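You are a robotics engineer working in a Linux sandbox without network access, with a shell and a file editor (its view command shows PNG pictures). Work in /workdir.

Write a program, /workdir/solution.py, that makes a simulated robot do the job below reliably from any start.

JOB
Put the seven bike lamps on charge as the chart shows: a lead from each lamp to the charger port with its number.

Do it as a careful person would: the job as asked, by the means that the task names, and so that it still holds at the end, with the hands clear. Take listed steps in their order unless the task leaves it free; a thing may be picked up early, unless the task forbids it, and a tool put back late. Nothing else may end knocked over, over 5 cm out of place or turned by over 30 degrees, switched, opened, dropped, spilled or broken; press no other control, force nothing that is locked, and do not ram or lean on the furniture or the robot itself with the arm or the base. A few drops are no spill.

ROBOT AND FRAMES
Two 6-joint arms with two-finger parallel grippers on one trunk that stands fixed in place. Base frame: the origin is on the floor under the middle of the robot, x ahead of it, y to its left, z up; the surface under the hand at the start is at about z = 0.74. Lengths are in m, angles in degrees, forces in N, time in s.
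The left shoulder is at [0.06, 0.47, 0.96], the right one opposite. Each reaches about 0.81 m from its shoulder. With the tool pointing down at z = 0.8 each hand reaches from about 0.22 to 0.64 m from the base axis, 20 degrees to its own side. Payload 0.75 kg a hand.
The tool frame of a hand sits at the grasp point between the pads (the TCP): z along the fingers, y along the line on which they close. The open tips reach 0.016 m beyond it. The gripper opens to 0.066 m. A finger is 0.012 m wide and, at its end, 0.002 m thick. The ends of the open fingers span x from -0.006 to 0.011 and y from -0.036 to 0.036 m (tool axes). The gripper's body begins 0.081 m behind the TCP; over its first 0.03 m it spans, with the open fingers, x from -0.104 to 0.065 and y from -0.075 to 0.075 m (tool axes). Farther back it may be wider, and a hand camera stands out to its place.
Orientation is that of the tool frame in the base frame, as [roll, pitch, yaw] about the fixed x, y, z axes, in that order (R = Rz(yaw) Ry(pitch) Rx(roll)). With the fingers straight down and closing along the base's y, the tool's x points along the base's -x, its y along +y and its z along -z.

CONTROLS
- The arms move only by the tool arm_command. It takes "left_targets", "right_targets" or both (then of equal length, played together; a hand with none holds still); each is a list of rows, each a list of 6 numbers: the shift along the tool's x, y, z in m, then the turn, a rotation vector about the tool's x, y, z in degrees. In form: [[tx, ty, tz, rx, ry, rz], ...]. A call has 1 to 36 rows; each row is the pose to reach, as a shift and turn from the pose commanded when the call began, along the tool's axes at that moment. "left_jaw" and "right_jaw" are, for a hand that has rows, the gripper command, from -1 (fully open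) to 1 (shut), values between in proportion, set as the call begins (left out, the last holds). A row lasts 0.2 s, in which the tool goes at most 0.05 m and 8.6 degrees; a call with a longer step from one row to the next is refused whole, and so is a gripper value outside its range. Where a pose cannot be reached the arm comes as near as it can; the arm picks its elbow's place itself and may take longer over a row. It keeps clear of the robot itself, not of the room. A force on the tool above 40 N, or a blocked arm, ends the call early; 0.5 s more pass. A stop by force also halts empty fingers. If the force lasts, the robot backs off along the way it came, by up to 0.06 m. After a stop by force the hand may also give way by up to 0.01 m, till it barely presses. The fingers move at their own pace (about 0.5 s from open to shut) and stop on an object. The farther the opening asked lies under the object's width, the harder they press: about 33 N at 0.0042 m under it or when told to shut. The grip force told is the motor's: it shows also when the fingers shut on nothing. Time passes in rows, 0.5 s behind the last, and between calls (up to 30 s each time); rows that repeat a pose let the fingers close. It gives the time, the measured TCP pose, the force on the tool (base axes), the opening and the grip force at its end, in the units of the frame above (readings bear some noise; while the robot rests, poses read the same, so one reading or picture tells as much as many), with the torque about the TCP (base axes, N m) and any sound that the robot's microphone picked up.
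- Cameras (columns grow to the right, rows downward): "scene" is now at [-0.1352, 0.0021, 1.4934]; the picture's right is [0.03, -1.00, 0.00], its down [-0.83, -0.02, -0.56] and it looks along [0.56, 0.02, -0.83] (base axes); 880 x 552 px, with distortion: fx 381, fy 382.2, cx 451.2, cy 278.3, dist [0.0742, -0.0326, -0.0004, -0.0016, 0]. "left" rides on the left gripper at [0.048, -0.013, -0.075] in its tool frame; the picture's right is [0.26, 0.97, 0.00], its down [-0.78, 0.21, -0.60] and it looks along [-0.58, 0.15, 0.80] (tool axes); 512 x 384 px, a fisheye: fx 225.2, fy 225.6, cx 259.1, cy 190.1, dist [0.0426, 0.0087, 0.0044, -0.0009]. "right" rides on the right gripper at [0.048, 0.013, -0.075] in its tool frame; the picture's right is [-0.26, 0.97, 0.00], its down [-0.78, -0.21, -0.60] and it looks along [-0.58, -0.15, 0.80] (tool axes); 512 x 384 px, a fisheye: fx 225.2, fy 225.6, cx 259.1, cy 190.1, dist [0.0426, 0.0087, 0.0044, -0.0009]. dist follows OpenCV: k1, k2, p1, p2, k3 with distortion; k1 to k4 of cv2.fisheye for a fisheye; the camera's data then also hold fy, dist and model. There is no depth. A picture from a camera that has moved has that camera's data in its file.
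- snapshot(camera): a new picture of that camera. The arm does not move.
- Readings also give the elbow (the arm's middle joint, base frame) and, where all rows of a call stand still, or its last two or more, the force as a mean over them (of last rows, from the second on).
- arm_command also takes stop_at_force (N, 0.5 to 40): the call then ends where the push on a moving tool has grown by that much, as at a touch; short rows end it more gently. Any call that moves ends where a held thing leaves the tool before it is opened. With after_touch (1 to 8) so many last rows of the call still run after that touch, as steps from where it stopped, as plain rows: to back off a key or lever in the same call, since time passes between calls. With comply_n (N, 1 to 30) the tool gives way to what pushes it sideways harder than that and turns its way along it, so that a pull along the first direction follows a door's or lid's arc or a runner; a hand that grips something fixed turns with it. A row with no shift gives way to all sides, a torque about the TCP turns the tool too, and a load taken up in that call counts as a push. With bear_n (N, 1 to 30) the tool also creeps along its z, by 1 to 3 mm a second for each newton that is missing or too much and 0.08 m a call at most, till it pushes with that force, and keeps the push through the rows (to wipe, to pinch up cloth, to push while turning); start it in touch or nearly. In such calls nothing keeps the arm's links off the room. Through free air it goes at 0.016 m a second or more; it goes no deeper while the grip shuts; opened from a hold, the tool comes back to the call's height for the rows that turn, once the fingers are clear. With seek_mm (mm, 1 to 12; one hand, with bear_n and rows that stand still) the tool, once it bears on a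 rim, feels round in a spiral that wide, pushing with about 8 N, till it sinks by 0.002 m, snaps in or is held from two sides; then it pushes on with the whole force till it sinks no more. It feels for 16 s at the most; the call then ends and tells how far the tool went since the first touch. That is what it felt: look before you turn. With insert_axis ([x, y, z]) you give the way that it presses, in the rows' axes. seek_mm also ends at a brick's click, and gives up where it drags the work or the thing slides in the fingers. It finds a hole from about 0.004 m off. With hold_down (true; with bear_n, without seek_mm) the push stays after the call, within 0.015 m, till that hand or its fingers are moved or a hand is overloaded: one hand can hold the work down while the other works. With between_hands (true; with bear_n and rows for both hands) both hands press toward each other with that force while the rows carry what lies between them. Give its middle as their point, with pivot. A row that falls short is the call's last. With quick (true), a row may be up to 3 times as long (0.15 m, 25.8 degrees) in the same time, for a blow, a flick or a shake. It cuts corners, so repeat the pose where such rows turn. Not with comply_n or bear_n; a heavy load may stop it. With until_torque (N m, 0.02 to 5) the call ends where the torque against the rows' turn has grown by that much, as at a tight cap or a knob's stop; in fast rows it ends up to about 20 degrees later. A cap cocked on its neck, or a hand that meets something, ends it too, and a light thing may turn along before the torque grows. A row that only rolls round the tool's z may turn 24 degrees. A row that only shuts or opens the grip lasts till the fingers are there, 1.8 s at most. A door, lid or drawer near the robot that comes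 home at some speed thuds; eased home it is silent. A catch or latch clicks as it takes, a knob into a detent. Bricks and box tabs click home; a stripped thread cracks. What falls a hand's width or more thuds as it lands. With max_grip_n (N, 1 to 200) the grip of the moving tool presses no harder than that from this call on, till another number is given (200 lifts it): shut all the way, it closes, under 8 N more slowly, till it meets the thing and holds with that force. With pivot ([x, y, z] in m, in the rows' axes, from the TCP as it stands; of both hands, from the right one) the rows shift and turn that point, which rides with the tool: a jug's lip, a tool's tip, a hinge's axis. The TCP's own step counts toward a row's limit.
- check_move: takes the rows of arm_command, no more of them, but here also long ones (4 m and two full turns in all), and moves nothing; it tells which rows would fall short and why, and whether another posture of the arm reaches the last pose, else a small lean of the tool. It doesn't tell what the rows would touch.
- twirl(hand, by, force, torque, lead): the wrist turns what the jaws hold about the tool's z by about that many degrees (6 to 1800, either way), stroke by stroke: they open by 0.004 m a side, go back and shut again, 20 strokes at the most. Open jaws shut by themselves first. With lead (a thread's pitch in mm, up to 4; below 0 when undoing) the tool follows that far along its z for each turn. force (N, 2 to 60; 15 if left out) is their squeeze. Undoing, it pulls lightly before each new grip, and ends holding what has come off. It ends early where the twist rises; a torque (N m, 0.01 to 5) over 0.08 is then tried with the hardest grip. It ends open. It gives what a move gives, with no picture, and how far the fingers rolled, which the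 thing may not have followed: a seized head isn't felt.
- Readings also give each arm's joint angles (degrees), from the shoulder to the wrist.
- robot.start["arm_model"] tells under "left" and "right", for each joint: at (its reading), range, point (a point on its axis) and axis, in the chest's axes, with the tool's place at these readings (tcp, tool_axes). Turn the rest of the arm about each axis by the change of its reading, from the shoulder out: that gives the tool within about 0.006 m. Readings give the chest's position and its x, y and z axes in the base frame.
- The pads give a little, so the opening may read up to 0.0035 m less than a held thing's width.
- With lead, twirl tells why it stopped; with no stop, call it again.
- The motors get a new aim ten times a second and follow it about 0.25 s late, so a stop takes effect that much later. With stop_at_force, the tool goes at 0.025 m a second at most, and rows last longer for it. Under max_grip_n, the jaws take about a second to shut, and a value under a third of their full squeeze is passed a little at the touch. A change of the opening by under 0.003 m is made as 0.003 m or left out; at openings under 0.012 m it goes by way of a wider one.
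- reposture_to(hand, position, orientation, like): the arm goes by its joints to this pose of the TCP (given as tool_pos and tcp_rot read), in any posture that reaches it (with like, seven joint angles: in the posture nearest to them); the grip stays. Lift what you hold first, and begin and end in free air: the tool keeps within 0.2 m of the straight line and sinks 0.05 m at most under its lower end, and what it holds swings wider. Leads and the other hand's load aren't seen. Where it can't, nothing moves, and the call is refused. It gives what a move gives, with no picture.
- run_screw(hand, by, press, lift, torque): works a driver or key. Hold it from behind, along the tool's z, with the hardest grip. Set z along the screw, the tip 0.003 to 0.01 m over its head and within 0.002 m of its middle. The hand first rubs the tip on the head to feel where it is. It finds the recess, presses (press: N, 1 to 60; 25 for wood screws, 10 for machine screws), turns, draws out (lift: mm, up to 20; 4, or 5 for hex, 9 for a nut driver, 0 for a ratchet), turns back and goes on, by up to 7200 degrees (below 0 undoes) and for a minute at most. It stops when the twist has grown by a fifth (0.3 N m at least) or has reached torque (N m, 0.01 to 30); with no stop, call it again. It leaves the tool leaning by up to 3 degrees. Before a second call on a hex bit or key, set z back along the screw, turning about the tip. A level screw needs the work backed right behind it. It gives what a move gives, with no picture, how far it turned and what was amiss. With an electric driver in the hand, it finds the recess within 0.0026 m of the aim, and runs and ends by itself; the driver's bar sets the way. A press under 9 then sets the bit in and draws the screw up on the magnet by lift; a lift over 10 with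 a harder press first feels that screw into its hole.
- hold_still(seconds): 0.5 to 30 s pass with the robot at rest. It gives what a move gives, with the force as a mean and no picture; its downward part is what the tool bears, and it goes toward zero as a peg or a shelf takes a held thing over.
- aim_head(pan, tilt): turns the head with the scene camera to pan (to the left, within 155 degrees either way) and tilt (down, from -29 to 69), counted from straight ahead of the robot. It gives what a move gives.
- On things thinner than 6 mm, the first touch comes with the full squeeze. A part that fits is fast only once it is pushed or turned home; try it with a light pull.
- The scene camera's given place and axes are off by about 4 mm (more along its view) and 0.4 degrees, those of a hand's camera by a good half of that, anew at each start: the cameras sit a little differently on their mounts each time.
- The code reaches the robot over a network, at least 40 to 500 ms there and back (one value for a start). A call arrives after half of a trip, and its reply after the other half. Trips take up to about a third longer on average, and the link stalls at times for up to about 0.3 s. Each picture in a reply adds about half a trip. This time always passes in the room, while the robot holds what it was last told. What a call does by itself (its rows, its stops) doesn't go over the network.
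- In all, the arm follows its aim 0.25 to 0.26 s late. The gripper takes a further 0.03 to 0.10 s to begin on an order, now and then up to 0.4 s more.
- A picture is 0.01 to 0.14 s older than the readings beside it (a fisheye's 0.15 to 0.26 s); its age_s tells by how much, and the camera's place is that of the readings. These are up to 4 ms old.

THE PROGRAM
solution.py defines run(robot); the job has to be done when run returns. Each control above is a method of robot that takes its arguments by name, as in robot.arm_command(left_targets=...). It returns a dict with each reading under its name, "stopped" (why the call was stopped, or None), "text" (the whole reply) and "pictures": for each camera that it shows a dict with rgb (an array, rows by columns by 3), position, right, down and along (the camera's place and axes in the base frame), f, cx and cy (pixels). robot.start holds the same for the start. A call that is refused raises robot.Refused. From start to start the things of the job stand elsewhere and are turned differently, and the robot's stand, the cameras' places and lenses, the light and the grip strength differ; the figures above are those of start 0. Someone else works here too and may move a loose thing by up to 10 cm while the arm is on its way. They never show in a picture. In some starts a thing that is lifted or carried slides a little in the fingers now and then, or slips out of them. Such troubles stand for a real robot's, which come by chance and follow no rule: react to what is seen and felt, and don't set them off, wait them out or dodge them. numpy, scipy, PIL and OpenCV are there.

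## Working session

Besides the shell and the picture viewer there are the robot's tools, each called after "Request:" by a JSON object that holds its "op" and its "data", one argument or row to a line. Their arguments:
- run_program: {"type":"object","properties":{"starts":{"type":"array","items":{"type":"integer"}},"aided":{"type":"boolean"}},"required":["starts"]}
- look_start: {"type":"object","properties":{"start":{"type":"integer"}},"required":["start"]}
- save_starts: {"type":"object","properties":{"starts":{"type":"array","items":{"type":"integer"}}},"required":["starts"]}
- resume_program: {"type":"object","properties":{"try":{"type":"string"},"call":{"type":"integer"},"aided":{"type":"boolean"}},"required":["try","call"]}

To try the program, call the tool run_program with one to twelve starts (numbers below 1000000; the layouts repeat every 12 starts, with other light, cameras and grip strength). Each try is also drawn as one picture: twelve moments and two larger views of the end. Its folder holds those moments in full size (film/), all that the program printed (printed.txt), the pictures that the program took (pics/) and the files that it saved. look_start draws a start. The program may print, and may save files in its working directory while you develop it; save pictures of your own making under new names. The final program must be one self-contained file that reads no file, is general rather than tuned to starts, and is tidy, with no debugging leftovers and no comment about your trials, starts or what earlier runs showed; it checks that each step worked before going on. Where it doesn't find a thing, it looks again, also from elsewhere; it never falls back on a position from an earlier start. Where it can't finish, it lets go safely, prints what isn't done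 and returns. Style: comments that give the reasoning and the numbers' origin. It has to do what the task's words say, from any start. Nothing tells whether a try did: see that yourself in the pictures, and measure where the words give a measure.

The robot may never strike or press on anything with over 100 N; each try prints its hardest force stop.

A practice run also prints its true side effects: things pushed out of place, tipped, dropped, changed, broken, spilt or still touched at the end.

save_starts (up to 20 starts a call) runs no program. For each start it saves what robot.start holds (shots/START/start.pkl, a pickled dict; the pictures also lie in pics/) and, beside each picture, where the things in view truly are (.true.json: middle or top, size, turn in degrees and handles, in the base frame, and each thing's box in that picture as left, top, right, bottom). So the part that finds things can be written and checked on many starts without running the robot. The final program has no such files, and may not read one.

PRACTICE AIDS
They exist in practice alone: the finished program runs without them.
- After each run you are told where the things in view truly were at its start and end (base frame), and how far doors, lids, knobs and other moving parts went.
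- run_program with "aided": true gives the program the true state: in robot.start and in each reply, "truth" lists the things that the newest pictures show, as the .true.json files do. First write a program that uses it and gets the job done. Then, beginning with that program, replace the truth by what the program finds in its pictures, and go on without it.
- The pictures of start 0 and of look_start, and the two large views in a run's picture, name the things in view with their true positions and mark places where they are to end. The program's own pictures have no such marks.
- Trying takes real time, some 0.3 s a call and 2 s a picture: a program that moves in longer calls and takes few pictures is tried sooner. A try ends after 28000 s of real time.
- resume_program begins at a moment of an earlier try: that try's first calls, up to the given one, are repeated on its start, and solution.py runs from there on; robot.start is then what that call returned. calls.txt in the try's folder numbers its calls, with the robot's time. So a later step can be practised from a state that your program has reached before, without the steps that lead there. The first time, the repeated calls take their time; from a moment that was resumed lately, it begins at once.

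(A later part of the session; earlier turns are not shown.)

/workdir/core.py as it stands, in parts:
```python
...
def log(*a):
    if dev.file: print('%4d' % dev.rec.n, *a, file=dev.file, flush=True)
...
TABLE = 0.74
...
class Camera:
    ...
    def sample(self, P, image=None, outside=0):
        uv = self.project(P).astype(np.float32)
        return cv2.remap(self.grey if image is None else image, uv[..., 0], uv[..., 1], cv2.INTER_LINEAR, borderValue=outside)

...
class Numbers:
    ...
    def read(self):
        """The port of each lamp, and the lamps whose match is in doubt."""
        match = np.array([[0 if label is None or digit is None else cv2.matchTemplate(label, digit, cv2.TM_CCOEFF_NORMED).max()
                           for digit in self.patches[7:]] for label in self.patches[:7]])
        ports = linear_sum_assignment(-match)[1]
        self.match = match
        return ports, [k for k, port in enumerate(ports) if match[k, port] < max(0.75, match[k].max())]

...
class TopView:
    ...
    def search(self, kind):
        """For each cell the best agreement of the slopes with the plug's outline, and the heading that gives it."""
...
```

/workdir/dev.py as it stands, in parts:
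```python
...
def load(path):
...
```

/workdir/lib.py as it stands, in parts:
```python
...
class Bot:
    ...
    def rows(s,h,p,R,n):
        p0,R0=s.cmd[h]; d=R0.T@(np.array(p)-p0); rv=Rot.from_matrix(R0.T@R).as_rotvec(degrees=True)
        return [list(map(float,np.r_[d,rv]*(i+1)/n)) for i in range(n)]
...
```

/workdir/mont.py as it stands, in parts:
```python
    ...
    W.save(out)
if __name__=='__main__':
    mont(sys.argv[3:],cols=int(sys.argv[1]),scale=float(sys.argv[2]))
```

```bash
cd /workdir; cat src/2_outlines.py src/3_station.py src/4_plugs.py
```

```text
# ---------------------------------------------------------------- outlines
def silhouette(camera, solids, p, R):
    """Points along the outline of a union of convex solids: (model points, outward normals in the picture, solid's index)."""
    hulls = []
    for cloud in solids:
        uv = camera.project(p + cloud @ R.T)
        ring = cv2.convexHull(uv.astype(np.float32), returnPoints=False)[:, 0]
        ring = np.r_[ring, ring[0]]
        side = np.diff(uv[ring], axis=0)
        length = np.linalg.norm(side, axis=1) + 1e-9
        hulls.append((cloud[ring], uv[ring], np.stack([side[:, 1], -side[:, 0]], 1) / length[:, None], np.r_[0, np.cumsum(length)]))
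    spacing = sum(h[3][-1] for h in hulls) / 110
    parts = []
    for k, (corners, uv, normals, run) in enumerate(hulls):
        s = np.arange(spacing / 2, run[-1], spacing)
        i = np.searchsorted(run, s) - 1
        t = ((s - run[i]) / (run[i + 1] - run[i]))[:, None]
        at = uv[i] + t * (uv[i + 1] - uv[i])
        free = np.ones(len(s), bool)
        for other in hulls[:k] + hulls[k + 1:]:
            free &= np.einsum('nma,ma->nm', at[:, None] - other[1][None, :-1], other[2]).max(1) > 0.8
        parts.append(((corners[i] + t * (corners[i + 1] - corners[i]))[free], normals[i][free], np.full(free.sum(), k)))
    return [np.concatenate(column) for column in zip(*parts)]

def fit_outline(camera, shade, outline, pose, guess, spread, rounds, faint, pull=0.01):
    """Pose numbers for which the outline runs from low `shade` inside to high outside."""
    rng = np.random.default_rng(0)
    guess, spread = np.array(guess, float), np.array(spread, float)
    x, root = guess, np.diag(spread)
    for round_ in range(rounds):
        if round_ % 2 == 0:
            points, normals, weights = outline(*pose(x))
            def pixels(x):
                p, R = pose(x)
                return camera.project(p + points @ R.T)
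            x0, base = x, pixels(x)
            slope = np.stack([(pixels(x + d) - base).ravel() for d in np.diag(spread) * 0.1]) / (0.1 * spread[:, None])
            near = np.round(base + 4 * normals).astype(int).clip(0, np.array(shade.shape[::-1]) - 1)
            level = faint(np.percentile(np.abs(shade[near[:, 1], near[:, 0]]), 65))
        tries = np.vstack([x, x + rng.standard_normal((400 if round_ < 2 else 150, len(x))) @ root])
        uv = base + ((tries - x0) @ slope).reshape(len(tries), -1, 2)
        reach = np.clip(0.6 * np.linalg.norm(root @ slope) / np.sqrt(2 * len(base)), 1.0, 3.0)
        inner, outer = (cv2.remap(shade, (uv + s * reach * normals).astype(np.float32), None, cv2.INTER_LINEAR) for s in (-1, 1))
        edge = (outer - inner) / np.hypot(outer - inner, level)
        match = edge @ weights / weights.sum()
        best = np.argsort(pull * (((tries - guess) / spread) ** 2).sum(1) - match)[:20]
        rank = np.linspace(1, 0.1, 20) ** 2
        x = rank @ tries[best] / rank.sum()
        root = np.linalg.cholesky(np.cov(tries[best].T) * 1.3 + 0.1 * root.T @ root).T
    return x, match[best[0]]

def finger_outline(gap):
    t = np.linspace(0, 1, 14)[:, None]
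    rear, front = np.array([8.1, gap / 2 / MM + 0.1, 16.5]), np.array([-1.8, gap / 2 / MM - 0.2, 15.9])
    corners = [rear + 25 * np.array([0.2, 0.43, -1]), rear, front, front + 25 * np.array([-0.34, 0.09, -1])]
    edges = [a + (b - a) * (0.08 + 0.84 * t) for a, b in zip(corners, corners[1:])]
    return [edge * [1, side, 1] * MM for side in (1, -1) for edge in edges]

def find_mount(camera, gap):
    """`camera` is given in tool axes. Its shift (mm, own axes) that puts the fingers where it sees them."""
    edges = finger_outline(gap)
    normals = []
    for k, edge in enumerate(edges):
        along = np.gradient(camera.project(edge), axis=0)
        normals.append((-1 if k < 3 else 1) * along[:, ::-1] * [1, -1] / np.linalg.norm(along, axis=1)[:, None])
    points, normals = np.vstack(edges), np.vstack(normals)
    shift, match = fit_outline(camera, cv2.GaussianBlur(camera.grey, (0, 0), 0.7), lambda p, R: (points, normals, np.ones(len(points))),
                                  lambda x: (-camera.R @ x * MM, np.eye(3)), [0, 0, 0], [1.6, 1.6, 3.5], rounds=10, faint=lambda ground: 0.35 * ground + 2, pull=0.003)
    return camera.R @ shift, match

def finger_solids(gap):
    wedge = [(8.1, 0, 16.4), (-1.8, 0, 16), (8.1, 1, 16.4), (-1.8, 1, 16), (21, 4, -50), (21, 28, -50), (-24, 4, -50), (-24, 9, -50)]
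    root = [(x, y, z) for x, z in ((20, -38), (26, -43), (29, -50), (29, -80), (-30, -80), (-22, -50)) for y in (5, 28)]
    return [(np.array(solid) + [0, gap / 2 / MM, 0]) * [1, side, 1] * MM for solid in (wedge, root) for side in (1, -1)]

def cover(camera, solids, p, R, grow):
    """The pixels that the solids hide, widened by `grow` pixels."""
    mask = np.zeros(camera.grey.shape, np.uint8)
    for cloud in solids:
        between = (cloud[:, None] + cloud[None]).reshape(-1, 3) / 2 if len(cloud) < 20 else cloud
        ring = cv2.convexHull(np.round(camera.project(p + between @ R.T) * 16).astype(np.int32))
        cv2.fillConvexPoly(mask, ring, 1, shift=4)
    return cv2.dilate(mask, cv2.getStructuringElement(cv2.MORPH_ELLIPSE, (2 * grow + 1,) * 2))

def open_view(camera, gap):
    """1 where a hand's picture shows the room, 0 on its fingers and outside the fisheye's circle."""
    v, u = np.indices(camera.grey.shape)
    inside = np.hypot(u - camera.c[0], v - camera.c[1]) < 1.12 * camera.f[0]
    return (inside & (cover(camera, finger_solids(gap), np.zeros(3), np.eye(3), 1) == 0)).astype(np.float32)

# ---------------------------------------------------------------- station
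PORT_Z, LAMP_Z = 30 * MM, 52 * MM
PORTS = np.array([[0, (3 - k) * 32 * MM, PORT_Z] for k in range(7)])
LAMPS = np.array([[0, y * MM, LAMP_Z] for y in (360, 300, 240, 180, -180, -240, -300)])
DIGITS = PORTS + np.array([[0, y, z] for y, z in ((.2, 18.7), (.5, 19), (-.5, 19.3), (-.5, 19.2), (.2, 19.6), (.4, 19.1), (-.2, 21.1))]) * MM
MARKS = np.vstack([PORTS, LAMPS, DIGITS])
MARK_SIZE = np.array([[13, 5.5]] * 7 + [[5.5, 5.5]] * 4 + [[9.5, 4]] * 3 + [[10, 14]] * 7) * MM

class Station:
    def __init__(self, x, y, heading):
        self.origin, self.heading = np.array([x, y, TABLE]), heading
        self.R = turn('z', heading)
        self.inward = self.R[:, 0]

    def world(self, local):
        return self.origin + np.asarray(local, float) @ self.R.T

    def local(self, world):
        return (np.asarray(world, float) - self.origin) @ self.R

def dark_marks(camera, station, margin, step=0.5 * MM):
    Y, Z = np.meshgrid(np.arange(-0.33 - margin, 0.39 + margin, step), np.arange(0.016 - margin, 0.070 + margin, step))
    face = camera.sample(station.world(np.stack([np.zeros_like(Y), Y, Z], -1)))
    size = int(10 * MM / step) | 1
    ground = cv2.morphologyEx(face, cv2.MORPH_CLOSE, np.ones((size, size), np.uint8))
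    shade = face / np.maximum(ground, 1)
    count, labels, stats, _ = cv2.connectedComponentsWithStats(((shade < 0.62) & (ground > 35)).astype(np.uint8))
    found = []
    for i in range(1, count):
        x, y, w, h, area = stats[i]
        if not (2 * MM < w * step < 19 * MM and 1.5 * MM < h * step < 21 * MM):
            continue
        box = np.s_[max(y - 5, 0):y + h + 5, max(x - 5, 0):x + w + 5]
        blob = (labels[box] == i).astype(np.uint8)
        rim = cv2.dilate(blob, np.ones((5, 5), np.uint8))
        ring = cv2.dilate(rim, np.ones((3, 3), np.uint8)) > rim
        if np.percentile(face[box][ring], 8) < 0.62 * np.median(ground[box][blob > 0]):
            continue
        weight = rim * np.clip(0.85 - shade[box], 0, 0.5)
        centre = [0, (weight * Y[box]).sum() / weight.sum(), (weight * Z[box]).sum() / weight.sum()]
        found.append(np.r_[camera.project(station.world(centre)), w * step, h * step])
    return np.array(found).reshape(-1, 4)

def find_station(camera):
    X, Y = np.meshgrid(np.arange(0.36, 0.74, 2 * MM), np.arange(-0.55, 0.60, 2 * MM), indexing='ij')
    ground = cv2.morphologyEx(camera.grey, cv2.MORPH_CLOSE, np.ones((5, 5), np.uint8))
    shade = 1 - camera.grey / np.maximum(ground, 40)
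    best = (-1e9,)
    for heading in np.arange(-15, 15.1, 1.0):
        probes = np.vstack([MARKS[:14], MARKS[:14] + [0, 10 * MM, 0], MARKS[:14] - [0, 10 * MM, 0], PORTS - [0, 0, 10 * MM]])
        probes[14:21, 1] += 6 * MM; probes[28:35, 1] -= 6 * MM
        weights = np.r_[np.ones(14), -0.5 * np.ones(28), -np.ones(7)]
        if heading == -15:
            layers = {z: camera.sample(np.stack([X, Y, np.full_like(X, TABLE + z)], -1), shade) for z in set(probes[:, 2])}
        score = np.zeros_like(X)
        for point, weight in zip(probes @ turn('z', heading).T, weights):
            shift = np.float32([[1, 0, -point[1] / (2 * MM)], [0, 1, -point[0] / (2 * MM)]])
            score += weight * cv2.warpAffine(layers[point[2]], shift, X.shape[::-1])
        i = np.unravel_index(score.argmax(), score.shape)
        best = max(best, (score[i], X[i], Y[i], heading))
    smooth = cv2.GaussianBlur(shade, (0, 0), 0.6)
    fit = least_squares(lambda s: 1 - camera.sample(Station(*s).world(MARKS[None, :14]), smooth)[0].astype(float), best[1:],
                        diff_step=None, x_scale=[MM, MM, 0.2], jac=lambda s: np.stack([(
                            camera.sample(Station(*(s - d)).world(MARKS[None, :14]), smooth)[0] - camera.sample(Station(*(s + d)).world(MARKS[None, :14]), smooth)[0]) / (2 * d.sum()) for d in np.diag([MM, MM, 0.2])], 1).astype(float))
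    return Station(*fit.x), best[0]

class Numbers:
    """Keeps the sharpest view of each lamp's label and each port's digit, and matches them."""
    def __init__(self, station):
        v, u = np.mgrid[23:-24:-1, 18:-19:-1] * 0.5 * MM
        labels = [lamp + np.stack([21 * MM + 1.37 * v, 1.37 * u, 14 * MM + 0 * u], -1) for lamp in LAMPS]
        digits = [port + np.stack([0 * u, u, 19.3 * MM + v], -1)[6:-6, 6:-6] for port in PORTS]
        self.grids = [station.world(grid) for grid in labels + digits]
        self.patches, self.sharpness = [None] * 14, np.zeros(14)

    def see(self, camera):
        for k, grid in enumerate(self.grids):
            a, b, c = camera.project(grid[[15, 16, 15], [12, 12, 13]])
            sharpness = np.linalg.svd([b - a, c - a])[1][1]
            if sharpness > self.sharpness[k] and camera.sample(grid[4:-4, 5:-5], camera.clear).min() > 0.5:
                self.patches[k], self.sharpness[k] = cv2.GaussianBlur(camera.sample(grid), (0, 0), 1.0), sharpness

    def read(self):
        """The port of each lamp, and the lamps whose match is in doubt."""
        match = np.array([[0 if label is None or digit is None else cv2.matchTemplate(label, digit, cv2.TM_CCOEFF_NORMED).max()
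                           for digit in self.patches[7:]] for label in self.patches[:7]])
        ports = linear_sum_assignment(-match)[1]
        self.match = match
        return ports, [k for k, port in enumerate(ports) if match[k, port] < max(0.75, match[k].max())]

# ---------------------------------------------------------------- plugs
def block(length, width, height, radius):
    a = np.radians([0, 30, 60, 90])
    octant = np.array([[np.cos(u) * np.cos(v), np.sin(u) * np.cos(v), np.sin(v)] for v in a[:3] for u in a] + [[0, 0, 1]])
    signs = np.array(list(itertools.product((1, -1), repeat=3)))
    return (signs[:, None] * (np.array([length, width, height]) / 2 - radius + radius * octant)).reshape(-1, 3) * MM

def drum(*rings):
    a = np.radians(np.arange(0, 360, 15))
    return np.vstack([np.c_[np.full(len(a), x), d / 2 * np.cos(a), d / 2 * np.sin(a)] for x, d in rings]) * MM

BODY = 26 * MM

class Kind:
    def __init__(self, name, white, width, height, tongue):
        self.name, self.white = name, white
        self.width, self.height, self.tongue = width * MM, height * MM, tongue * MM
        self.wall = (2 if width == height else height / 2 - 1) * MM
        self.tip = np.array([BODY / 2 + self.tongue, 0, 0])
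        body = drum((-13, width - 1), (-12.5, width), (12.5, width), (13, width - 1)) if width == height else block(26.4, width, height, 1.7)
        self.nose = block(2 * tongue, width * 0.67, 4.5, 0.5) + [BODY / 2, 0, 0]
        self.solids = [body, drum((-13, 7.6), (-23, 5.6)), drum((-23, 3.6), (-29, 3.6))]

    def fits(self, gap):
        """Whether the fingers' opening is that of this plug held flat by its sides; the pads give by 1.3 mm."""
        return abs(gap + 1.3 * MM - self.width) < 0.9 * MM

BLACK_WIDE, ROUND = Kind('black wide', False, 18, 10, 9), Kind('round', False, 11.8, 11.8, 9.5)
WHITE_WIDE, SMALL = Kind('white wide', True, 18, 10, 9), Kind('small flat', True, 13, 9, 7)
KINDS = (BLACK_WIDE, ROUND, WHITE_WIDE, SMALL)

def lying(kind, place):
    return np.array([place[0], place[1], TABLE + kind.height / 2]), turn('z', place[2])

def faintness(camera, white, ground):
    """The step in brightness under which an edge counts for little: a shadow's slope, or noise."""
    return np.clip(0.4 * (camera.brightest - ground), 3, 0.09 * ground + 3) if white else 0.18 * ground + 2

def fit_plug(camera, kind, pose, guess, spread, rounds=7):
    """Pose numbers of a plug, and how well the picture bears its outline out (0 to 1)."""
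    def outline(p, R):
        points, normals, _ = silhouette(camera, kind.solids, p, R)
        return points, normals, camera.sample((p + points @ R.T)[None], camera.clear)[0] + 1e-4
    return fit_outline(camera, camera.shade[kind.white], outline, pose, guess, spread, rounds, faint=functools.partial(faintness, camera, kind.white))

def fit_lying(camera, kind, place, spread=(3 * MM, 3 * MM, 9), rounds=7):
    return fit_plug(camera, kind, functools.partial(lying, kind), place, spread, rounds)

def credit(camera, kind, place):
    """How sure it is that such a plug lies there (0 to 1)."""
    p, R = lying(kind, place)
    def look(local, image):
        return camera.sample((p + np.array(local, float) * MM @ R.T)[None], image)[0]
    rgb = np.median(look([(x, 0, 3) for x in range(-10, 11, 4)], camera.rgb), axis=0)
    around = [(30 * np.cos(a), 24 * np.sin(a), -5) for a in np.arange(0, 6.2, 0.2)]
    table = np.percentile(look(around, camera.grey)[look(around, camera.clear) > 0.5].tolist() or [0], 70)
    hidden = look([(x, y, 0) for x in (-29, 0, 22) for y in (-7, 7)], camera.clear).min() < 0.5
    if hidden or np.ptp(rgb) > 0.25 * rgb.max() + 12 or (rgb.mean() > table + 2) != kind.white:
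        return 0.0
    points, normals, solid = silhouette(camera, kind.solids, p, R)
    uv, shade = camera.project(p + points @ R.T), camera.shade[kind.white]
    def level(at):
        return cv2.remap(shade, at[None].astype(np.float32), None, cv2.INTER_LINEAR)[0]
    nose = np.diff(camera.project(p + np.outer([0, kind.tongue + 2 * MM], R[:, 0])), axis=0)[0]
    facing, body, left = normals @ nose / np.linalg.norm(nose), solid == 0, points[:, 1] > 0
    inner, outer = np.minimum(level(uv - 0.4 * normals), level(uv - 1.2 * normals)), level(uv + 1.2 * normals)
    outer = np.where(facing > 0.7, np.maximum(outer, level(uv + nose)), outer)
    edge = (outer - inner) / np.hypot(outer - inner, faintness(camera, kind.white, table))
    sides = body & (np.abs(facing) < 0.7)
    means = np.array([edge[part].mean() for part in (body & (facing > 0.7), body & (facing < -0.7), sides & left, sides & ~left, ~body) if part.sum() > 1])
    slant = np.linalg.norm((p - camera.p)[:2]) / (camera.p[2] - p[2])
    return 0.65 * means.mean() + 0.35 * means.min() - 0.3 * max(slant - 0.75, 0)

class TopView:
    """A hand's picture laid flat at the plugs' mid-height, on a grid in the base's x and y."""
    STEP, MARGIN, TILE = 1.4 * MM, 23, 50

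    def __init__(self, camera, station):
        self.camera, span = camera, 1.1 * (camera.p[2] - TABLE)
        run = np.arange(-span - 0.11, span + 0.11, self.STEP)
        X, Y = np.meshgrid(camera.p[0] + run, camera.p[1] + run, indexing='ij')
        self.points = np.stack([X, Y, np.full_like(X, TABLE + 5 * MM)], -1)
        self.clear = camera.sample(self.points, camera.clear) > 0.99
        self.seen = (cv2.erode(self.clear.astype(np.uint8), np.ones((15, 15))) > 0) \
            & (np.hypot(X - camera.p[0], Y - camera.p[1]) < span) & (station.local(self.points)[..., 0] < 0)

    def slopes(self, white):
        level = cv2.GaussianBlur(self.camera.sample(self.points, self.camera.shade[white]), (0, 0), 0.6)
        slope = np.stack(np.gradient(level), -1) * 2.2 * self.clear[..., None]
        return slope / np.hypot(np.linalg.norm(slope, axis=2), faintness(self.camera, white, cv2.blur(np.abs(level), (41, 41))))[..., None]

    def search(self, kind):
        """For each cell the best agreement of the slopes with the plug's outline, and the heading that gives it."""
        best, heading = np.zeros(self.seen.shape, np.float32), np.zeros(self.seen.shape)
        slopes, m, tile = self.slopes(kind.white), self.MARGIN, self.TILE
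        from_above = types.SimpleNamespace(project=lambda P: P[:, :2] / MM)
        points, normals, solid = (column[::2] for column in silhouette(from_above, kind.solids, np.zeros(3), np.eye(3)))
        wall = np.where(solid == 0, kind.wall, 0)[:, None]
        compass = np.array([heading_vector(10 * k)[:2] for k in range(36)], np.float32)
        facing = (normals @ compass.T).argmax(1)
        rows, columns = np.nonzero(self.seen)
        for i, j in itertools.product(range(rows.min(), rows.max(), tile), range(columns.min(), columns.max(), tile)):
            box = np.s_[i:i + tile, j:j + tile]
            if not self.seen[box].any():
                continue
            ray = self.points[i + tile // 2, j + tile // 2] - self.camera.p
            slant = -ray[:2] / ray[2]
            along = np.tensordot(compass, slopes[i - m:i + tile + m, j - m:j + tile + m], (1, 2))
            windows = np.lib.stride_tricks.sliding_window_view(along, (tile, tile), (1, 2))
            scores = []
            for k in range(36):
                out = (facing + k) % 36
                at = points[:, :2] @ turn('z', 10 * k)[:2, :2].T + np.sign(compass[out] @ slant)[:, None] * wall * slant
                scores.append(windows[(out, *np.round(at / self.STEP + m).astype(int).T)].mean(0))
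            best[box], heading[box] = np.max(scores, 0), 10 * np.argmax(scores, 0)
        return best * self.seen, heading

def find_plugs(camera, station, kinds=KINDS):
    """The plugs that lie on the table in a hand's picture: (kind, [x, y, heading], credit)."""
    top, found = TopView(camera, station), []
    for kind in kinds if top.seen.any() else ():
        best, heading = top.search(kind)
        for i, j in np.argwhere((best > 0.4) & (best == cv2.dilate(best, np.ones((11, 11))))):
            place = [*top.points[i, j, :2], heading[i, j]]
            if credit(camera, kind, place) > 0.25:
                place, _ = fit_lying(camera, kind, place, (MM, MM, 4), 4)
                found.append((kind, np.r_[place[:2], wrap(place[2])], credit(camera, kind, place)))
    return distinct([one for one in found if one[2] > 0.5])

def distinct(found):
    kept = []
    for one in sorted(found, key=lambda one: -one[2] - 8 * one[0].width):
        if all(np.linalg.norm(one[1][:2] - other[1][:2]) > 11 * MM for other in kept):
            kept.append(one)
    return kept

def fit_held(camera, kind, held, spread):
    """`camera` and the plug's pose `held` are in tool axes. Spread: along, across, up (mm), pitch, yaw."""
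    def pose(x):
        return held[0] + held[1] @ x[:3] * MM, held[1] @ turn('y', x[3]) @ turn('z', x[4])
    x, match = fit_plug(camera, kind, pose, np.zeros(5), spread, 10)
    log('   held', kind.name, 'match %.2f' % match, x)  #DEV
    return pose(x), match

def clutter(camera):
    """1 on the pixels that are blacker or whiter than the table round them: cables and plugs."""
    level, weight = -camera.shade[True], camera.clear + 1e-6
    filled = np.where(camera.clear > 0.5, level, cv2.blur(level * weight, (61, 61)) / cv2.blur(weight, (61, 61)))
    ground = cv2.medianBlur(filled.clip(0, 255).astype(np.uint8), 61).astype(np.float32)
    ridge = cv2.morphologyEx(filled, cv2.MORPH_TOPHAT, np.ones((15, 15)))
    white = np.minimum(ridge, level - ground) > 1.2 * faintness(camera, True, ground) + 2
    return ((level < 0.55 * ground) | white).astype(np.float32) * camera.clear
```

```bash
cd /workdir; cat show.py films.py summ.py; python summ.py 018 76 66 68 72 2>&1 | cut -c1-1500
```

```text
"""show.py run start idx... : pictures at those call numbers (nearest picture at or before) -> /tmp/a.png"""
import sys,dev,cv2,numpy as np
L=dev.load('runs/%s_start%s'%(sys.argv[1],sys.argv[2])); ims=[]
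for i in map(int,sys.argv[3:]):
    while L[i][0]!='snapshot': i-=1
    (k,p),=L[i][2]['pictures'].items(); rgb=p['rgb']
    if k=='scene': rgb=cv2.resize(rgb[180:372,300:600] if 0 else rgb[165:390,290:590],(640,480),interpolation=cv2.INTER_CUBIC)
    else: rgb=cv2.resize(rgb,(640,480),interpolation=cv2.INTER_CUBIC)
    rgb=np.ascontiguousarray(rgb); cv2.putText(rgb,'%d %s'%(i,k),(4,18),0,0.6,(255,0,0),2); ims.append(rgb)
n=2 if len(ims) in(2,4) else 3
while len(ims)%n: ims.append(ims[0]*0)
cv2.imwrite('/tmp/a.png',np.vstack([np.hstack(ims[k:k+n]) for k in range(0,len(ims),n)])[...,::-1])
import sys
from PIL import Image, ImageDraw
run=sys.argv[1]; starts=sys.argv[2:]
box=(95,60,245,150); S=2.6; w,h=int((box[2]-box[0])*S),int((box[3]-box[1])*S)
W=Image.new('RGB',(w*4,h*3*len(starts)))
for n,s in enumerate(starts):
    im=Image.open(f'runs/{run}_start{s}/film.png').convert('RGB')
    for k in range(12):
        t=im.crop((k%4*320,k//4*200,k%4*320+320,k//4*200+200)); c=t.crop(box).resize((w,h),Image.BICUBIC); c.paste(t.crop((0,0,45,16)),(0,0)); W.paste(c,(k%4*w,(n*3+k//4)*h))
W.save('/tmp/a.png')
import sys,glob,re
K={'black wide':'Bw','white wide':'Ww','round':'R','small flat':'S'}
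for d in sorted(glob.glob('runs/%s_*'%sys.argv[1])):
    if len(sys.argv)>2 and d.split('start')[-1] not in sys.argv[2:]: continue
    out=[]
    for l in open(d+'/log.txt'):
        m=re.search(r'== connect (.*) socket (\d+) attempt (\d+) t ([\d.]+)',l)
        if m: out.append('\n  %s %s%s:'%(m[4].split('.')[0],K[m[1]],m[2]) if m[3]=='0' else '|'); continue
        if '-- shift' in l: out.append('sh'+[v for k,v in K.items() if k in l][0])
        elif ' take ' in l: out.append('g'+l.split()[-1])
        elif 'PROBE' in l: out.append('SNAP' if 'PROBE snap' in l else 'o')
        elif 'BEAR' in l: out.append('b')
        elif 'DRIVE' in l: out.append('d')
        elif 'SHORT' in l: out.append('SHORT')
        elif 'NO RESYNC' in l: out.append('NORESYNC')
        elif l[5:].startswith('END') or 'Traceback' in l: out.append(l[5:].strip())
        elif 'ROOM' in l: out.append('\n  room')
        elif ' tip ' in l: out.append('TIP')
        elif l[5:].startswith('CHECK'): out.append('CHECK')
        elif 'SEEK' in l: out.append('SNAP' if 'SEEK snap' in l else 'k')
        elif ' press ' in l: out.append('p')
        elif 'HEARD' in l and 'snap' in l: out.append('!')
        elif 'HEARD' in l: out.append(l.split()[-1])
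        elif 'regrip' in l: out.append('rg')
        elif 'spot' in l: out.append('lay')
        elif 'PUT OFF' in l or 'DOUBT' in l: out.append(l[5:].strip())
        elif 'hover' in l and float(re.search(r'match (-?[\d.]+)',l)[1])<0.5: out.append('nohover')
        elif ' view ' in l: out.append('v')
    s=' '.join(out).replace('! SNAP','K!').replace('v v','vv').replace('v v','vv').replace('p p','pp').replace('p p','pp').replace('p !','p!').replace('! p','p!').replace('! d','d!').replace('d d','dd').replace('d d','dd').replace('o d','od')
    print(d.split('_')[-1],s.replace('\n ',' ;'))
start66 vvvvvvvvvvvvvvvvvvvvv  ; room v shWw g17.0 lay v shS g11.9 lay  ; 126 R8: v g10.5 odddd rg dd!  ; 197 Bw0: v g16.7 od!  ; 231 R10: v g10.5 od!  ; 264 Bw2: v g16.7 od!  ; 298 Bw1: vv shBw g16.7 lay | v g16.7 od!  ; 353 R7: v g10.3 od!  ; 389 Bw3: v shBw g16.7 lay | v shBw g17.0 lay | v g17.0 o k o k lay | v g17.0 o k o k lay | v g18.6 TIP lay | v nohover | v nohover | v nohover PUT OFF a black wide plug would not go in  ; room v shR g10.5 lay  ; 663 Ww6: v shWw g16.7 lay | vvv g16.7 od!  ; 720 S12: v g11.9 odd rg d rg rg rg | vv g0.0 | vvvvvvvvvv shS nohover | vvvvvvvv shS g1.1 | vv shS g1.1 | vv shS g1.1 | vv shS g0.0 | vvvv shS g1.6 lay PUT OFF a small flat plug would not go in  ; 955 Ww5: v shWw g7.3 lay | v shWw g17.0 lay | v g16.7 od!  ; 1026 S11: v shS g11.9 lay | v shS g14.0 lay | v g7.8 TIP lay | v shS g7.8 lay | vv g7.8 TIP lay | v g7.8 TIP lay | vvv g7.8 TIP lay | vvvv g7.8 TIP lay PUT OFF a small flat plug would not go in  ; 1191 S13: v shS g11.9 lay | v shS g11.9 lay | v g11.9 od!  ; 1280 Ww4: vvvvvvv shWw SHORT g0.0 | v shWw SHORT g0.0 | v SHORT SHORT g0.0 | v shWw SHORT g0.0 | v shWw SHORT g0.0 | v SHORT SHORT g0.0 shWw SHORT g0.0 | v shWw SHORT g0.0 | v shWw SHORT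 g0.0 PUT OFF a white wide plug would not go in CHECK DOUBTFUL black wide 1  ; 1480 S11: v g7.8 TIP lay | v g7.8 TIP lay | END 9 sim 1520 real 7324
start68 vvvvvv  ; room v shWw g16.8 lay vvvvvvvvv shS g2.2 lay  ; room vvvvvvvvvvvvvvvvvvvvvv PUT OFF a round plug was not found again  ; room vvv shS nohover vv shS g11.8 lay  ; room v shBw g16.9 lay vvv shR g10.6 lay  ; 256 Bw1: vv g16.8 od!  ; 296 R7: v g10.6 od!  ; room vv shWw g16.9 lay vvvvv shS nohover vvvvvvvvvvvvvvvvvvvvvv PUT OFF a small flat plug was not found again  ; room vvvvvvvvvvvvvvvvvvvvvv PUT OFF a small flat plug was not found again  ; room v shBw g16.8 lay thud v shR g10.6 lay  ; 549 S11: v g11.9 od!  ; 583 Ww5: v g16.9 od!  ; room v shBw g16.9 lay v shR g10.6 lay  ; 654 Ww6: v shWw g16.8 lay | v g16.9 od!  ; 708 S12: v g11.8 od!  ; 745 S13: vv shS g12.0 lay SHORT SHORT | gdegrees) NORESYNC v gdegrees) v shS g11.9 lay | v g7.8 TIP lay | v g7.9 TIP lay | v shS g7.8 TIP lay | v g7.9 TIP lay | v g7.8 TIP lay | v g7.8 TIP lay PUT OFF a small flat plug would not go in CHECK  ; room v shWw g16.8 lay v shS g11.9 lay thud  ; 988 R10: v g10.6 od!  ; 1027 Bw2: v g16.9 od!  ; 1065 R8: vvvvvvvvvvvvvvvvvvvvvv PUT OFF a round plug was not found again  ; room vvvvvvvvvvvvvvvvvvvvvv PUT OFF a round plug was not found again  ; 1212 S13: vvvv shS g11.8 lay | v shS g11.9 lay | v g11.8 od!  ; 1316 Ww4: vv shWw g1.0 | v shWw g1.0 | v g17.0 od! CHECK  ; 1420 Bw0: vvvvvv shBw g16.8 lay | v g16.8 od!  ; 1501 R8: v shR nohover | v shR g10.2 lay | vv shR nohover | vv shR nohover | vv shR nohover | vv shR nohover | vv shR nohover | vv shR nohover PUT OFF a round plug would not go i
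start72 vvvvvv  ; room v shWw g16.9 lay v shS g11.9 lay  ; 84 Bw2: v g16.9 od!  ; 122 R10: v g10.4 odd!  ; 167 Bw0: v nohover | vv g16.8 od!  ; 215 R8: v g10.5 od!  ; room vvvvvvvvv shWw g2.1 lay v shS g7.8 TIP lay  ; 316 R9: v g10.6 od!  ; 355 Bw3: v g16.9 od!  ; room v shWw g4.8 lay v shS g7.8 TIP lay  ; 444 Bw1: v shBw g16.9 lay | v g16.8 od!  ; 509 R7: v shR g10.4 lay | v g10.2 od!  ; 576 S11: v g11.8 od!  ; 616 Ww5: v g16.9 od!  ; 653 Ww6: v g16.9 od!  ; 691 S12: v g11.8 odd rg d rg d rg rg | vvv nohover | vvvvvvvvvvvvvvvvvvvvvv PUT OFF a small flat plug was not found again  ; 858 S13: vvvv shS g13.6 lay | v g7.8 TIP lay | v g7.8 TIP lay | v g7.8 TIP lay | v g7.8 TIP lay | v g7.8 TIP lay | v g7.8 TIP lay | v g7.8 TIP lay PUT OFF a small flat plug would not go in CHECK DOUBTFUL black wide 2 DOUBTFUL black wide 0  ; 1049 S12: vvvvvvvvvvvvvvvvvvvvvv PUT OFF a small flat plug was not found again  ; 1118 Ww4: v shWw g1.5 | v shWw g17.1 lay | v g18.8 TIP lay | v shWw g1.3 | v shWw g0.0 | v g16.9 od!  ; 1265 S13: v nohover | v nohover | v nohover | v shS g11.8 lay | v shS g12.0 lay | v g11.9 o k dddd rg rg | END 12 sim 1467 real 7927
start76 vvvvvv  ; room v shWw g16.8 lay v shS g11.9 lay  ; 87 R8: vvvv g10.6 od!  ; 139 Bw0: vvvv g16.8 od!  ; 190 R10: v g10.6 odd!  ; 235 Bw2: v g16.8 od!  ; 275 Bw1: v g16.8 od!  ; 318 R7: v g10.2 od!  ; 358 Bw3: v shBw g16.8 lay | v g16.8 od!  ; 425 R9: v shR g10.6 lay | v g10.6 od!  ; 495 S11: v g11.9 od!  ; 536 Ww5: v g16.8 od!  ; 574 Ww6: v shWw g4.0 lay | v g16.8 od!  ; 635 S12: v shS g11.9 lay | v shS g11.6 lay | v g11.9 od!  ; 718 S13: v shS g11.9 lay | v g7.9 TIP lay | v g7.9 TIP lay | v g7.9 TIP lay | v g7.9 TIP lay | v g7.9 TIP lay | v g7.9 TIP lay | v g7.9 TIP lay PUT OFF a small flat plug would not go in CHECK  ; 902 S13: v g7.9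 TIP lay | v g7.9 TIP lay | v g7.9 TIP lay | v SHORT SHORT g7.9 TIP lay | v shS g8.9 TIP lay | thud v nohover | v shS g10.2 lay | v g7.9 TIP lay PUT OFF a small flat plug would not go in CHECK DOUBTFUL black wide 0  ; 1116 S13: v g7.9 TIP lay | v g7.9 TIP lay | v g7.9 TIP lay | v g7.9 TIP lay | v g7.9 TIP lay | v g7.9 TIP lay | v g7.9 TIP lay | v g7.9 TIP lay PUT OFF a small flat plug would not go in CHECK DOUBTFUL black wide 0 END 12 sim 1301 real 7076
```

```bash
cd /workdir; python show.py 018 76 416 428 431 441; ls -la /tmp/a.png
```

```text
-rw-r--r-- 1 agent agent 1646837 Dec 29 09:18 /tmp/a.png
```

View /tmp/a.png

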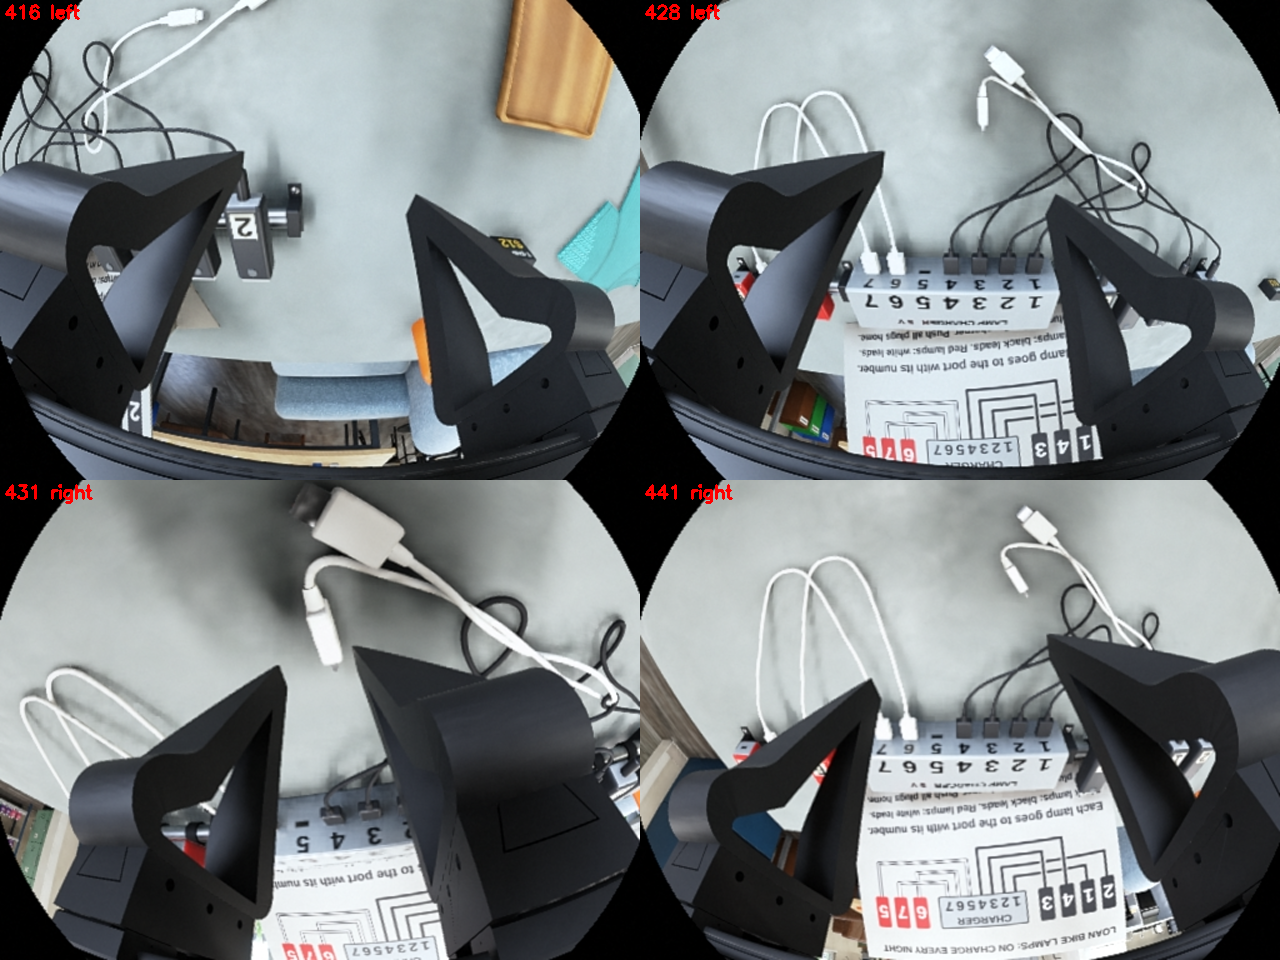

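```bash
cd /workdir; cat dev.py | head -80; python summ.py 018 67 69 70 71 73 74 75 77 2>&1 | cut -c1-1700
```

```text
"""Development only: records every call and reply, and can replay an earlier record up to a call."""
import pickle, time
class Stop(BaseException): pass
def load(path):
    out=[]
    import glob
    for name in sorted(glob.glob(path+'/rec*.pkl')):
        with open(name,'rb') as f:
            while True:
                try: out.append(pickle.load(f))
                except Exception: break
    return out
class Refused(Exception): pass
class Recorder:
    def __init__(s,robot,replay=None,upto=10**9,save=True):
        s.robot=robot; s.old=load(replay) if replay else None; s.upto=upto if replay else 0; s.n=0; s.k=0
        s.Refused=robot.Refused if robot else Refused
        s.start=s.old[0][2] if replay else robot.start
        s.f=open('rec.pkl','wb') if save else None; s.put(('start',{},s.start,0))
    def put(s,e):
        if s.f: pickle.dump(e,s.f); s.f.flush()
    def __getattr__(s,name):
        def call(**k):
            if s.n<s.upto:
                s.k+=1
                if s.k>=len(s.old): raise Stop()
                e=s.old[s.k]
                if e[0]!=name: print('REPLAY MISMATCH',s.k,name,e[0]); raise Stop()
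                s.put(e); s.n+=1
                if isinstance(e[2],str): raise s.Refused(e[2])
                return e[2]
            if s.robot is None: raise Stop()
            t=time.time(); s.n+=1
            try: r=getattr(s.robot,name)(**k)
            except s.Refused as x:
                s.put((name,k,str(x),0)); raise
            s.put((name,k,r,time.time()-t)); return r
        return call

import numpy as np
np.set_printoptions(precision=1,suppress=True,linewidth=220)
REC=[None]; LOG=[None]
def log(*a):
    if LOG[0] is None: return
    r=REC[0]; print('%4d'%(r.n if r else 0),*a,file=LOG[0],flush=True)
def begin(robot,**k):
    LOG[0]=open('log.txt','w'); REC[0]=Recorder(robot,**k); return REC[0]
T0=time.time()
def real(): return int(time.time()-T0)
def start_number():
    import os
    try: return int(os.getcwd().split('start')[-1])
    except ValueError: return 0
start67 vvvvvvvvvvvvvvvvvvvvvvvv  ; room v shWw g16.9 lay v shS g11.8 lay  ; 145 R8: vvvv g10.5 K!  ; 185 Bw0: vv g16.8 od!  ; 223 Bw2: v g16.8 od!  ; 258 R10: v g10.5 K!  ; 303 Bw1: v g16.8 od!  ; 340 R7: v g10.3 K!  ; 373 Bw3: v shBw g16.8 lay | v g16.8 od!  ; 434 R9: v shR g10.5 lay | v shR g10.4 lay | v g10.4 K!  ; 520 S11: v shS g11.8 lay | v g12.0 K!  ; 588 Ww5: vvvvvvvv shWw g1.6 lay | vvvvvvvvvvvvvvvvvvvvvv PUT OFF a white wide plug was not found again  ; 706 Ww6: v g16.8 od!  ; 742 S12: v g11.8 K!  ; 778 S13: v shS g11.8 lay | v g11.8 K!  ; 841 Ww4: v shWw g16.8 lay | thud v g16.9 odddd rg dddd rg dd! CHECK DOUBTFUL black wide 3 DOUBTFUL black wide 0  ; 992 Ww5: vv shWw g16.9 lay | v g17.0 od! CHECK DOUBTFUL black wide 0 END 14 sim 1083 real 5556
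start69 vvvvvv  ; room v shWw g16.8 lay v shS g11.8 lay  ; 95 R8: v g10.6 K!  ; 137 Bw0: v g16.8 od!  ; 180 R10: v g10.6 K!  ; 228 Bw2: v g16.8 od!  ; 270 Bw1: v g16.8 od!  ; 313 R7: v g0.0 | v g10.3 K!  ; 383 Bw3: v shBw g16.8 lay | v g16.8 od!  ; 453 R9: v shR g10.6 lay | v g10.6 K!  ; 522 Ww6: v g16.8 odd!  ; 572 S12: v g11.8 k d rg d rg rg rg | vvvvvvvvvvvvvvv shS g1.2 | vv shS g0.0 | vv shS g1.4 | vvvv shS nohover | vv shS nohover | v shS nohover | vv shS nohover PUT OFF a small flat plug would not go in  ; 831 S11: vvv g11.8 k d rg d rg rg rg | vvvvvvvv nohover | vvvvvvvvvv nohover | vvvvvvvvvvvvvv nohover | vvvvvvvv nohover | vvvvvvvv nohover | vvvvvvvv nohover | vvvvvvvvvvvvvvvvvvvvvv PUT OFF a small flat plug was not found again  ; room v shWw g16.8 lay vvvvvvvvvv shS nohover vvvvvvvvvvvvvvvvvvvvvv PUT OFF a small flat plug was not found again CHECK DOUBTFUL black wide 2 DOUBTFUL black wide 0  ; room vvvvvvvvvvvvvvvvvvvvvv shS nohover vvvvvvvvvvvvvvvv shS g1.7 lay  ; 1554 S12: vvvvvvvv shS nohover | vvvvv shS g0.5 | v shS g0.5 | vvvvvvvvvvvvvvvvvvv shS nohover | vv shS nohover | vvvv shS nohover | vvvvvv shS g1.9 lay | vvvv shS g1.2 PUT OFF a small flat plug would not go in  ; 1808 S11: v shS g12.0 lay | END 9 sim 1837 real 7315
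start70 vvvvvvvvvvv  ; room v shWw g16.9 lay v shS g11.9 lay  ; 90 R8: v g10.6 odd!  ; 129 Bw0: v g16.9 od!  ; 163 R10: v g10.6 odddd rg d!  ; 227 Bw2: v g16.9 od!  ; 261 Bw1: v g16.9 od!  ; 295 R7: v g10.3 o K!  ; 349 Bw3: v shBw g16.9 lay | v g16.9 od!  ; 405 R9: v shR g10.6 lay | v g10.3 odd rg dd rg dd rg dddd rg lay | v g10.3 odd!  ; 595 S11: v g11.8 od!  ; 630 Ww5: v g16.8 od!  ; 663 Ww6: v g16.8 od!  ; 696 S12: v g11.9 od!  ; 730 S13: v shS g11.8 lay | v g11.9 od!  ; 790 Ww4: v shWw nohover | v shWw nohover | v shWw nohover | vv shWw g2.2 lay pop | CHECK DOUBTFUL black wide 2 DOUBTFUL black wide 0 vvvvvvvv shWw g1.0 | vvvvvvvvvvvv g16.8 od! CHECK DOUBTFUL black wide 0  ; 986 Bw2: v g18.1 TIP lay | pop vv g16.9 od! CHECK DOUBTFUL white wide 4 DOUBTFUL black wide 0  ; 1075 Ww4: v g16.8 od! CHECK DOUBTFUL black wide 0 END 14 sim 1133 real 5648
start71 vvvvvv  ; room v shWw g16.8 lay v shS g12.0 lay  ; 73 Bw2: v g16.8 od!  ; 105 R10: v g10.5 K!  ; room vvvvvvvvv shS g0.0 vvvvvvvvvvvvvvvvvvvvvv PUT OFF a small flat plug was not found again  ; 225 Bw0: v g16.8 od!  ; 257 R8: v g10.3 K!  ; 297 Bw1: v shBw g16.8 lay | v shBw g4.2 lay | v g16.8 TIP lay | vvvvvvvvvvvvvvvvv shBw nohover | vvv shBw nohover | vvvvvvvvvvv shBw nohover | vvvvvvvvvvv shBw nohover | vvv shBw nohover PUT OFF a black wide plug would not go in  ; room v shR g10.5 lay  ; 520 Ww6: v g16.8 oddd!  ; 567 S12: vv shS g11.8 lay | vvvv shS g12.0 lay | vvvv g12.0 K!  ; 679 S11: vvvvvvvvvvvvvvvvvvvvvv PUT OFF a small flat plug was not found again  ; room v shWw g16.8 lay vvvvvvvvvv shS g0.0 vv  ; 811 Ww4: v shWw g16.8 lay | v g16.8 SHORT od!  ; 875 S13: vv nohover | vvvv shS nohover | vv shS nohover | vv shS nohover | vv shS nohover | vv shS nohover | vv shS nohover | vv shS nohover PUT OFF a small flat plug would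 not go in CHECK  ; 991 S13: vvvvvv shS g1.9 lay | v g11.8 k o K!  ; room v shWw g18.7 TIP lay pop v shS g12.0 lay thud  ; 1150 R7: CHECK DOUBTFUL small flat 12 vv shR nohover | vv shR nohover | vvvv shR nohover | vv shR nohover | vv shR nohover | vv shR nohover | vv shR nohover | vv shR nohover PUT OFF a round plug would not go in  ; 1256 S12: v shS g12.0 lay | v g12.0 K!  ; room v shS g12.0 lay thud  ; room vvv shR nohover v shR g5.3 lay vvvv shBw g16.8 lay  ; 1398 Bw3: vv shBw g17.0 lay | v g16.8 od!  ; 1457 R9: END 9 sim 1460 real 7210
start73 vvvvvvvvvv  ; room v shWw g16.6 lay v shS g11.8 lay  ; 92 R8: v g10.4 K!  ; 128 Bw0: v g16.6 od!  ; 162 R10: v g10.4 K!  ; 191 Bw2: v g16.6 od!  ; 227 Bw1: v g17.0 od!  ; 263 R7: v g10.4 K!  ; 301 Bw3: v shBw g16.6 lay | v g17.0 od!  ; 359 R9: v shR g10.4 lay | v shR g10.4 lay | v g10.4 K!  ; 447 S11: v g11.8 k d!  ; 497 Ww5: v g16.6 od!  ; 530 Ww6: v g17.0 od k o k rg dd!  ; 655 S12: v g11.8 K!  ; 688 S13: v shS g11.8 lay | v g11.8 K!  ; 744 Ww4: v shWw SHORT g0.0 | v shWw SHORT g0.0 | v SHORT g0.0 | v shWw SHORT g0.0 | v shWw SHORT g0.0 | v SHORT g0.0 shWw SHORT g0.0 | v shWw SHORT g0.0 | v shWw SHORT g0.0 PUT OFF a white wide plug would not go in CHECK DOUBTFUL black wide 0  ; 920 Ww4: v SHORT g0.0 shWw g2.2 lay | v g17.0 od! CHECK DOUBTFUL black wide 0 END 14 sim 1013 real 4623
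start74 vvvvvv  ; room v shWw g16.7 lay v shS g11.9 lay  ; 76 R8: v g10.6 od!  ; 111 Bw0: v g16.7 od!  ; 146 R10: v g10.6 od!  ; 181 Bw2: v g16.7 od!  ; 215 Bw3: v shBw g16.7 lay | v g16.7 od!  ; 274 R9: v shR g10.6 lay | v g10.6 od rg ddd!  ; 360 Bw1: v g16.7 od!  ; 396 R7: v shR g1.8 lay | v shR g10.8 lay | v g10.3 od!  ; 475 S11: v g11.9 od!  ; 510 Ww5: v g16.7 od!  ; 542 Ww6: vvv shWw g16.9 lay | v shWw g16.9 lay | v g16.7 od!  ; 641 S12: v shS g0.0 | v shS g0.0 | v g11.9 od!  ; 730 S13: v shS g11.9 lay | v g11.9 od!  ; 792 Ww4: v shWw g1.8 lay | v g16.7 od! CHECK DOUBTFUL black wide 0 END 14 sim 871 real 4915
start75 vvvvvv  ; room v shWw g16.8 lay v shS g11.8 lay  ; room v shR g10.6 lay v shBw g16.8 lay  ; 108 R8: vvvv g10.6 K!  ; 144 Bw0: vvvv g16.8 od!  ; 187 R10: v g10.6 K!  ; 222 Bw2: v g16.8 od!  ; 256 Bw1: v g16.9 od!  ; 290 R7: v g10.3 K!  ; 322 Bw3: v shBw g16.8 lay | v g16.9 od!  ; 379 R9: v shR g10.6 lay | v g10.3 K!  ; 438 S11: v g11.8 K!  ; 480 Ww5: v g16.8 od!  ; 513 Ww6: v g16.9 od!  ; 548 S12: v g11.8 K!  ; 577 S13: v shS g11.9 lay | v g11.8 K!  ; 648 Ww4: v shWw g2.2 lay | v g16.8 od! CHECK DOUBTFUL black wide 0 END 14 sim 731 real 3616
start77 vvvvvv  ; room v shWw g17.0 lay v shS g11.8 lay  ; room v shS g11.8 lay v shWw g16.6 lay  ; 133 Bw2: v g17.0 od!  ; 170 R10: v g10.4 K!  ; 212 Bw0: v g17.0 od!  ; 250 R8: v g10.4 K!  ; 290 R9: v shR g2.6 lay | v g10.4 K!  ; 347 Bw3: vv g17.0 oddd!  ; room v shS g11.8 lay thud v shWw nohover v shWw nohover v shWw nohover  ; 465 Bw1: v shBw g17.0 lay | v g16.6 od!  ; 537 R7: v shR g10.4 lay | v g10.4 K!  ; 601 S11: v g11.8 k d!  ; 657 Ww5: v shWw nohover | v shWw g17.8 TIP lay | v g0.0 | v g17.0 odd!  ; 761 Ww6: v g16.6 od!  ; 798 S12: v g11.8 K!  ; 835 S13: v shS g11.8 lay | v shS g11.8 lay | v g11.8 K!  ; 926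 Ww4: v shWw g1.5 | v shWw g1.9 lay | v g17.0 od! CHECK DOUBTFUL black wide 3 DOUBTFUL black wide 0 END 14 sim 1040 real 5669
```

```bash
cd /workdir; cat > w1.py <<'E'
"""w1.py run starts... : scene pictures (rectified top view) at key moments: start, after parking, before tow, after tow, end"""
import sys,dev as D,cv2,numpy as np,re,pickle,os
from core import Camera,TABLE
def top(p,s=1.0):
    cam=Camera(p); Y,X=np.meshgrid(np.arange(0.60,-0.42,-0.0026/s),np.arange(0.58,0.17,-0.0026/s))
    return cam.sample(np.stack([X,Y,np.full_like(X,TABLE+0.003)],-1),cam.rgb)
if __name__=='__main__':
    run=sys.argv[1]; rows=[]
    for s in sys.argv[2:]:
        d='runs/%s_start%s'%(run,s); L=D.load(d); log=open(d+'/log.txt').read().split('\n')
        sc=[i for i,e in enumerate(L) if e[0]=='snapshot' and 'scene' in e[2]['pictures']]
        def at(pat): 
            return next((int(l[:4]) for l in log if re.search(pat,l)),len(L))
        c0=at('== connect'); c1=at('socket 13 attempt 0'); c2=at('socket 13 attempt 1'); c3=at('socket 4 attempt 0')
        idx=[max(i for i in sc if i<=c) for c in (c0,c1,c2,c3)]
        r=[]
        for i in idx:
            im=np.ascontiguousarray(top(L[i][2]['pictures']['scene'])); cv2.putText(im,'%s %d'%(s,i),(3,12),0,0.45,(255,0,0),1); r.append(im)
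        rows.append(np.hstack(r))
    cv2.imwrite('/tmp/a.png',np.vstack(rows)[...,::-1])
E
python w1.py 018 66 67 70 73 74 75 76 77
```

```text
(no output)
```

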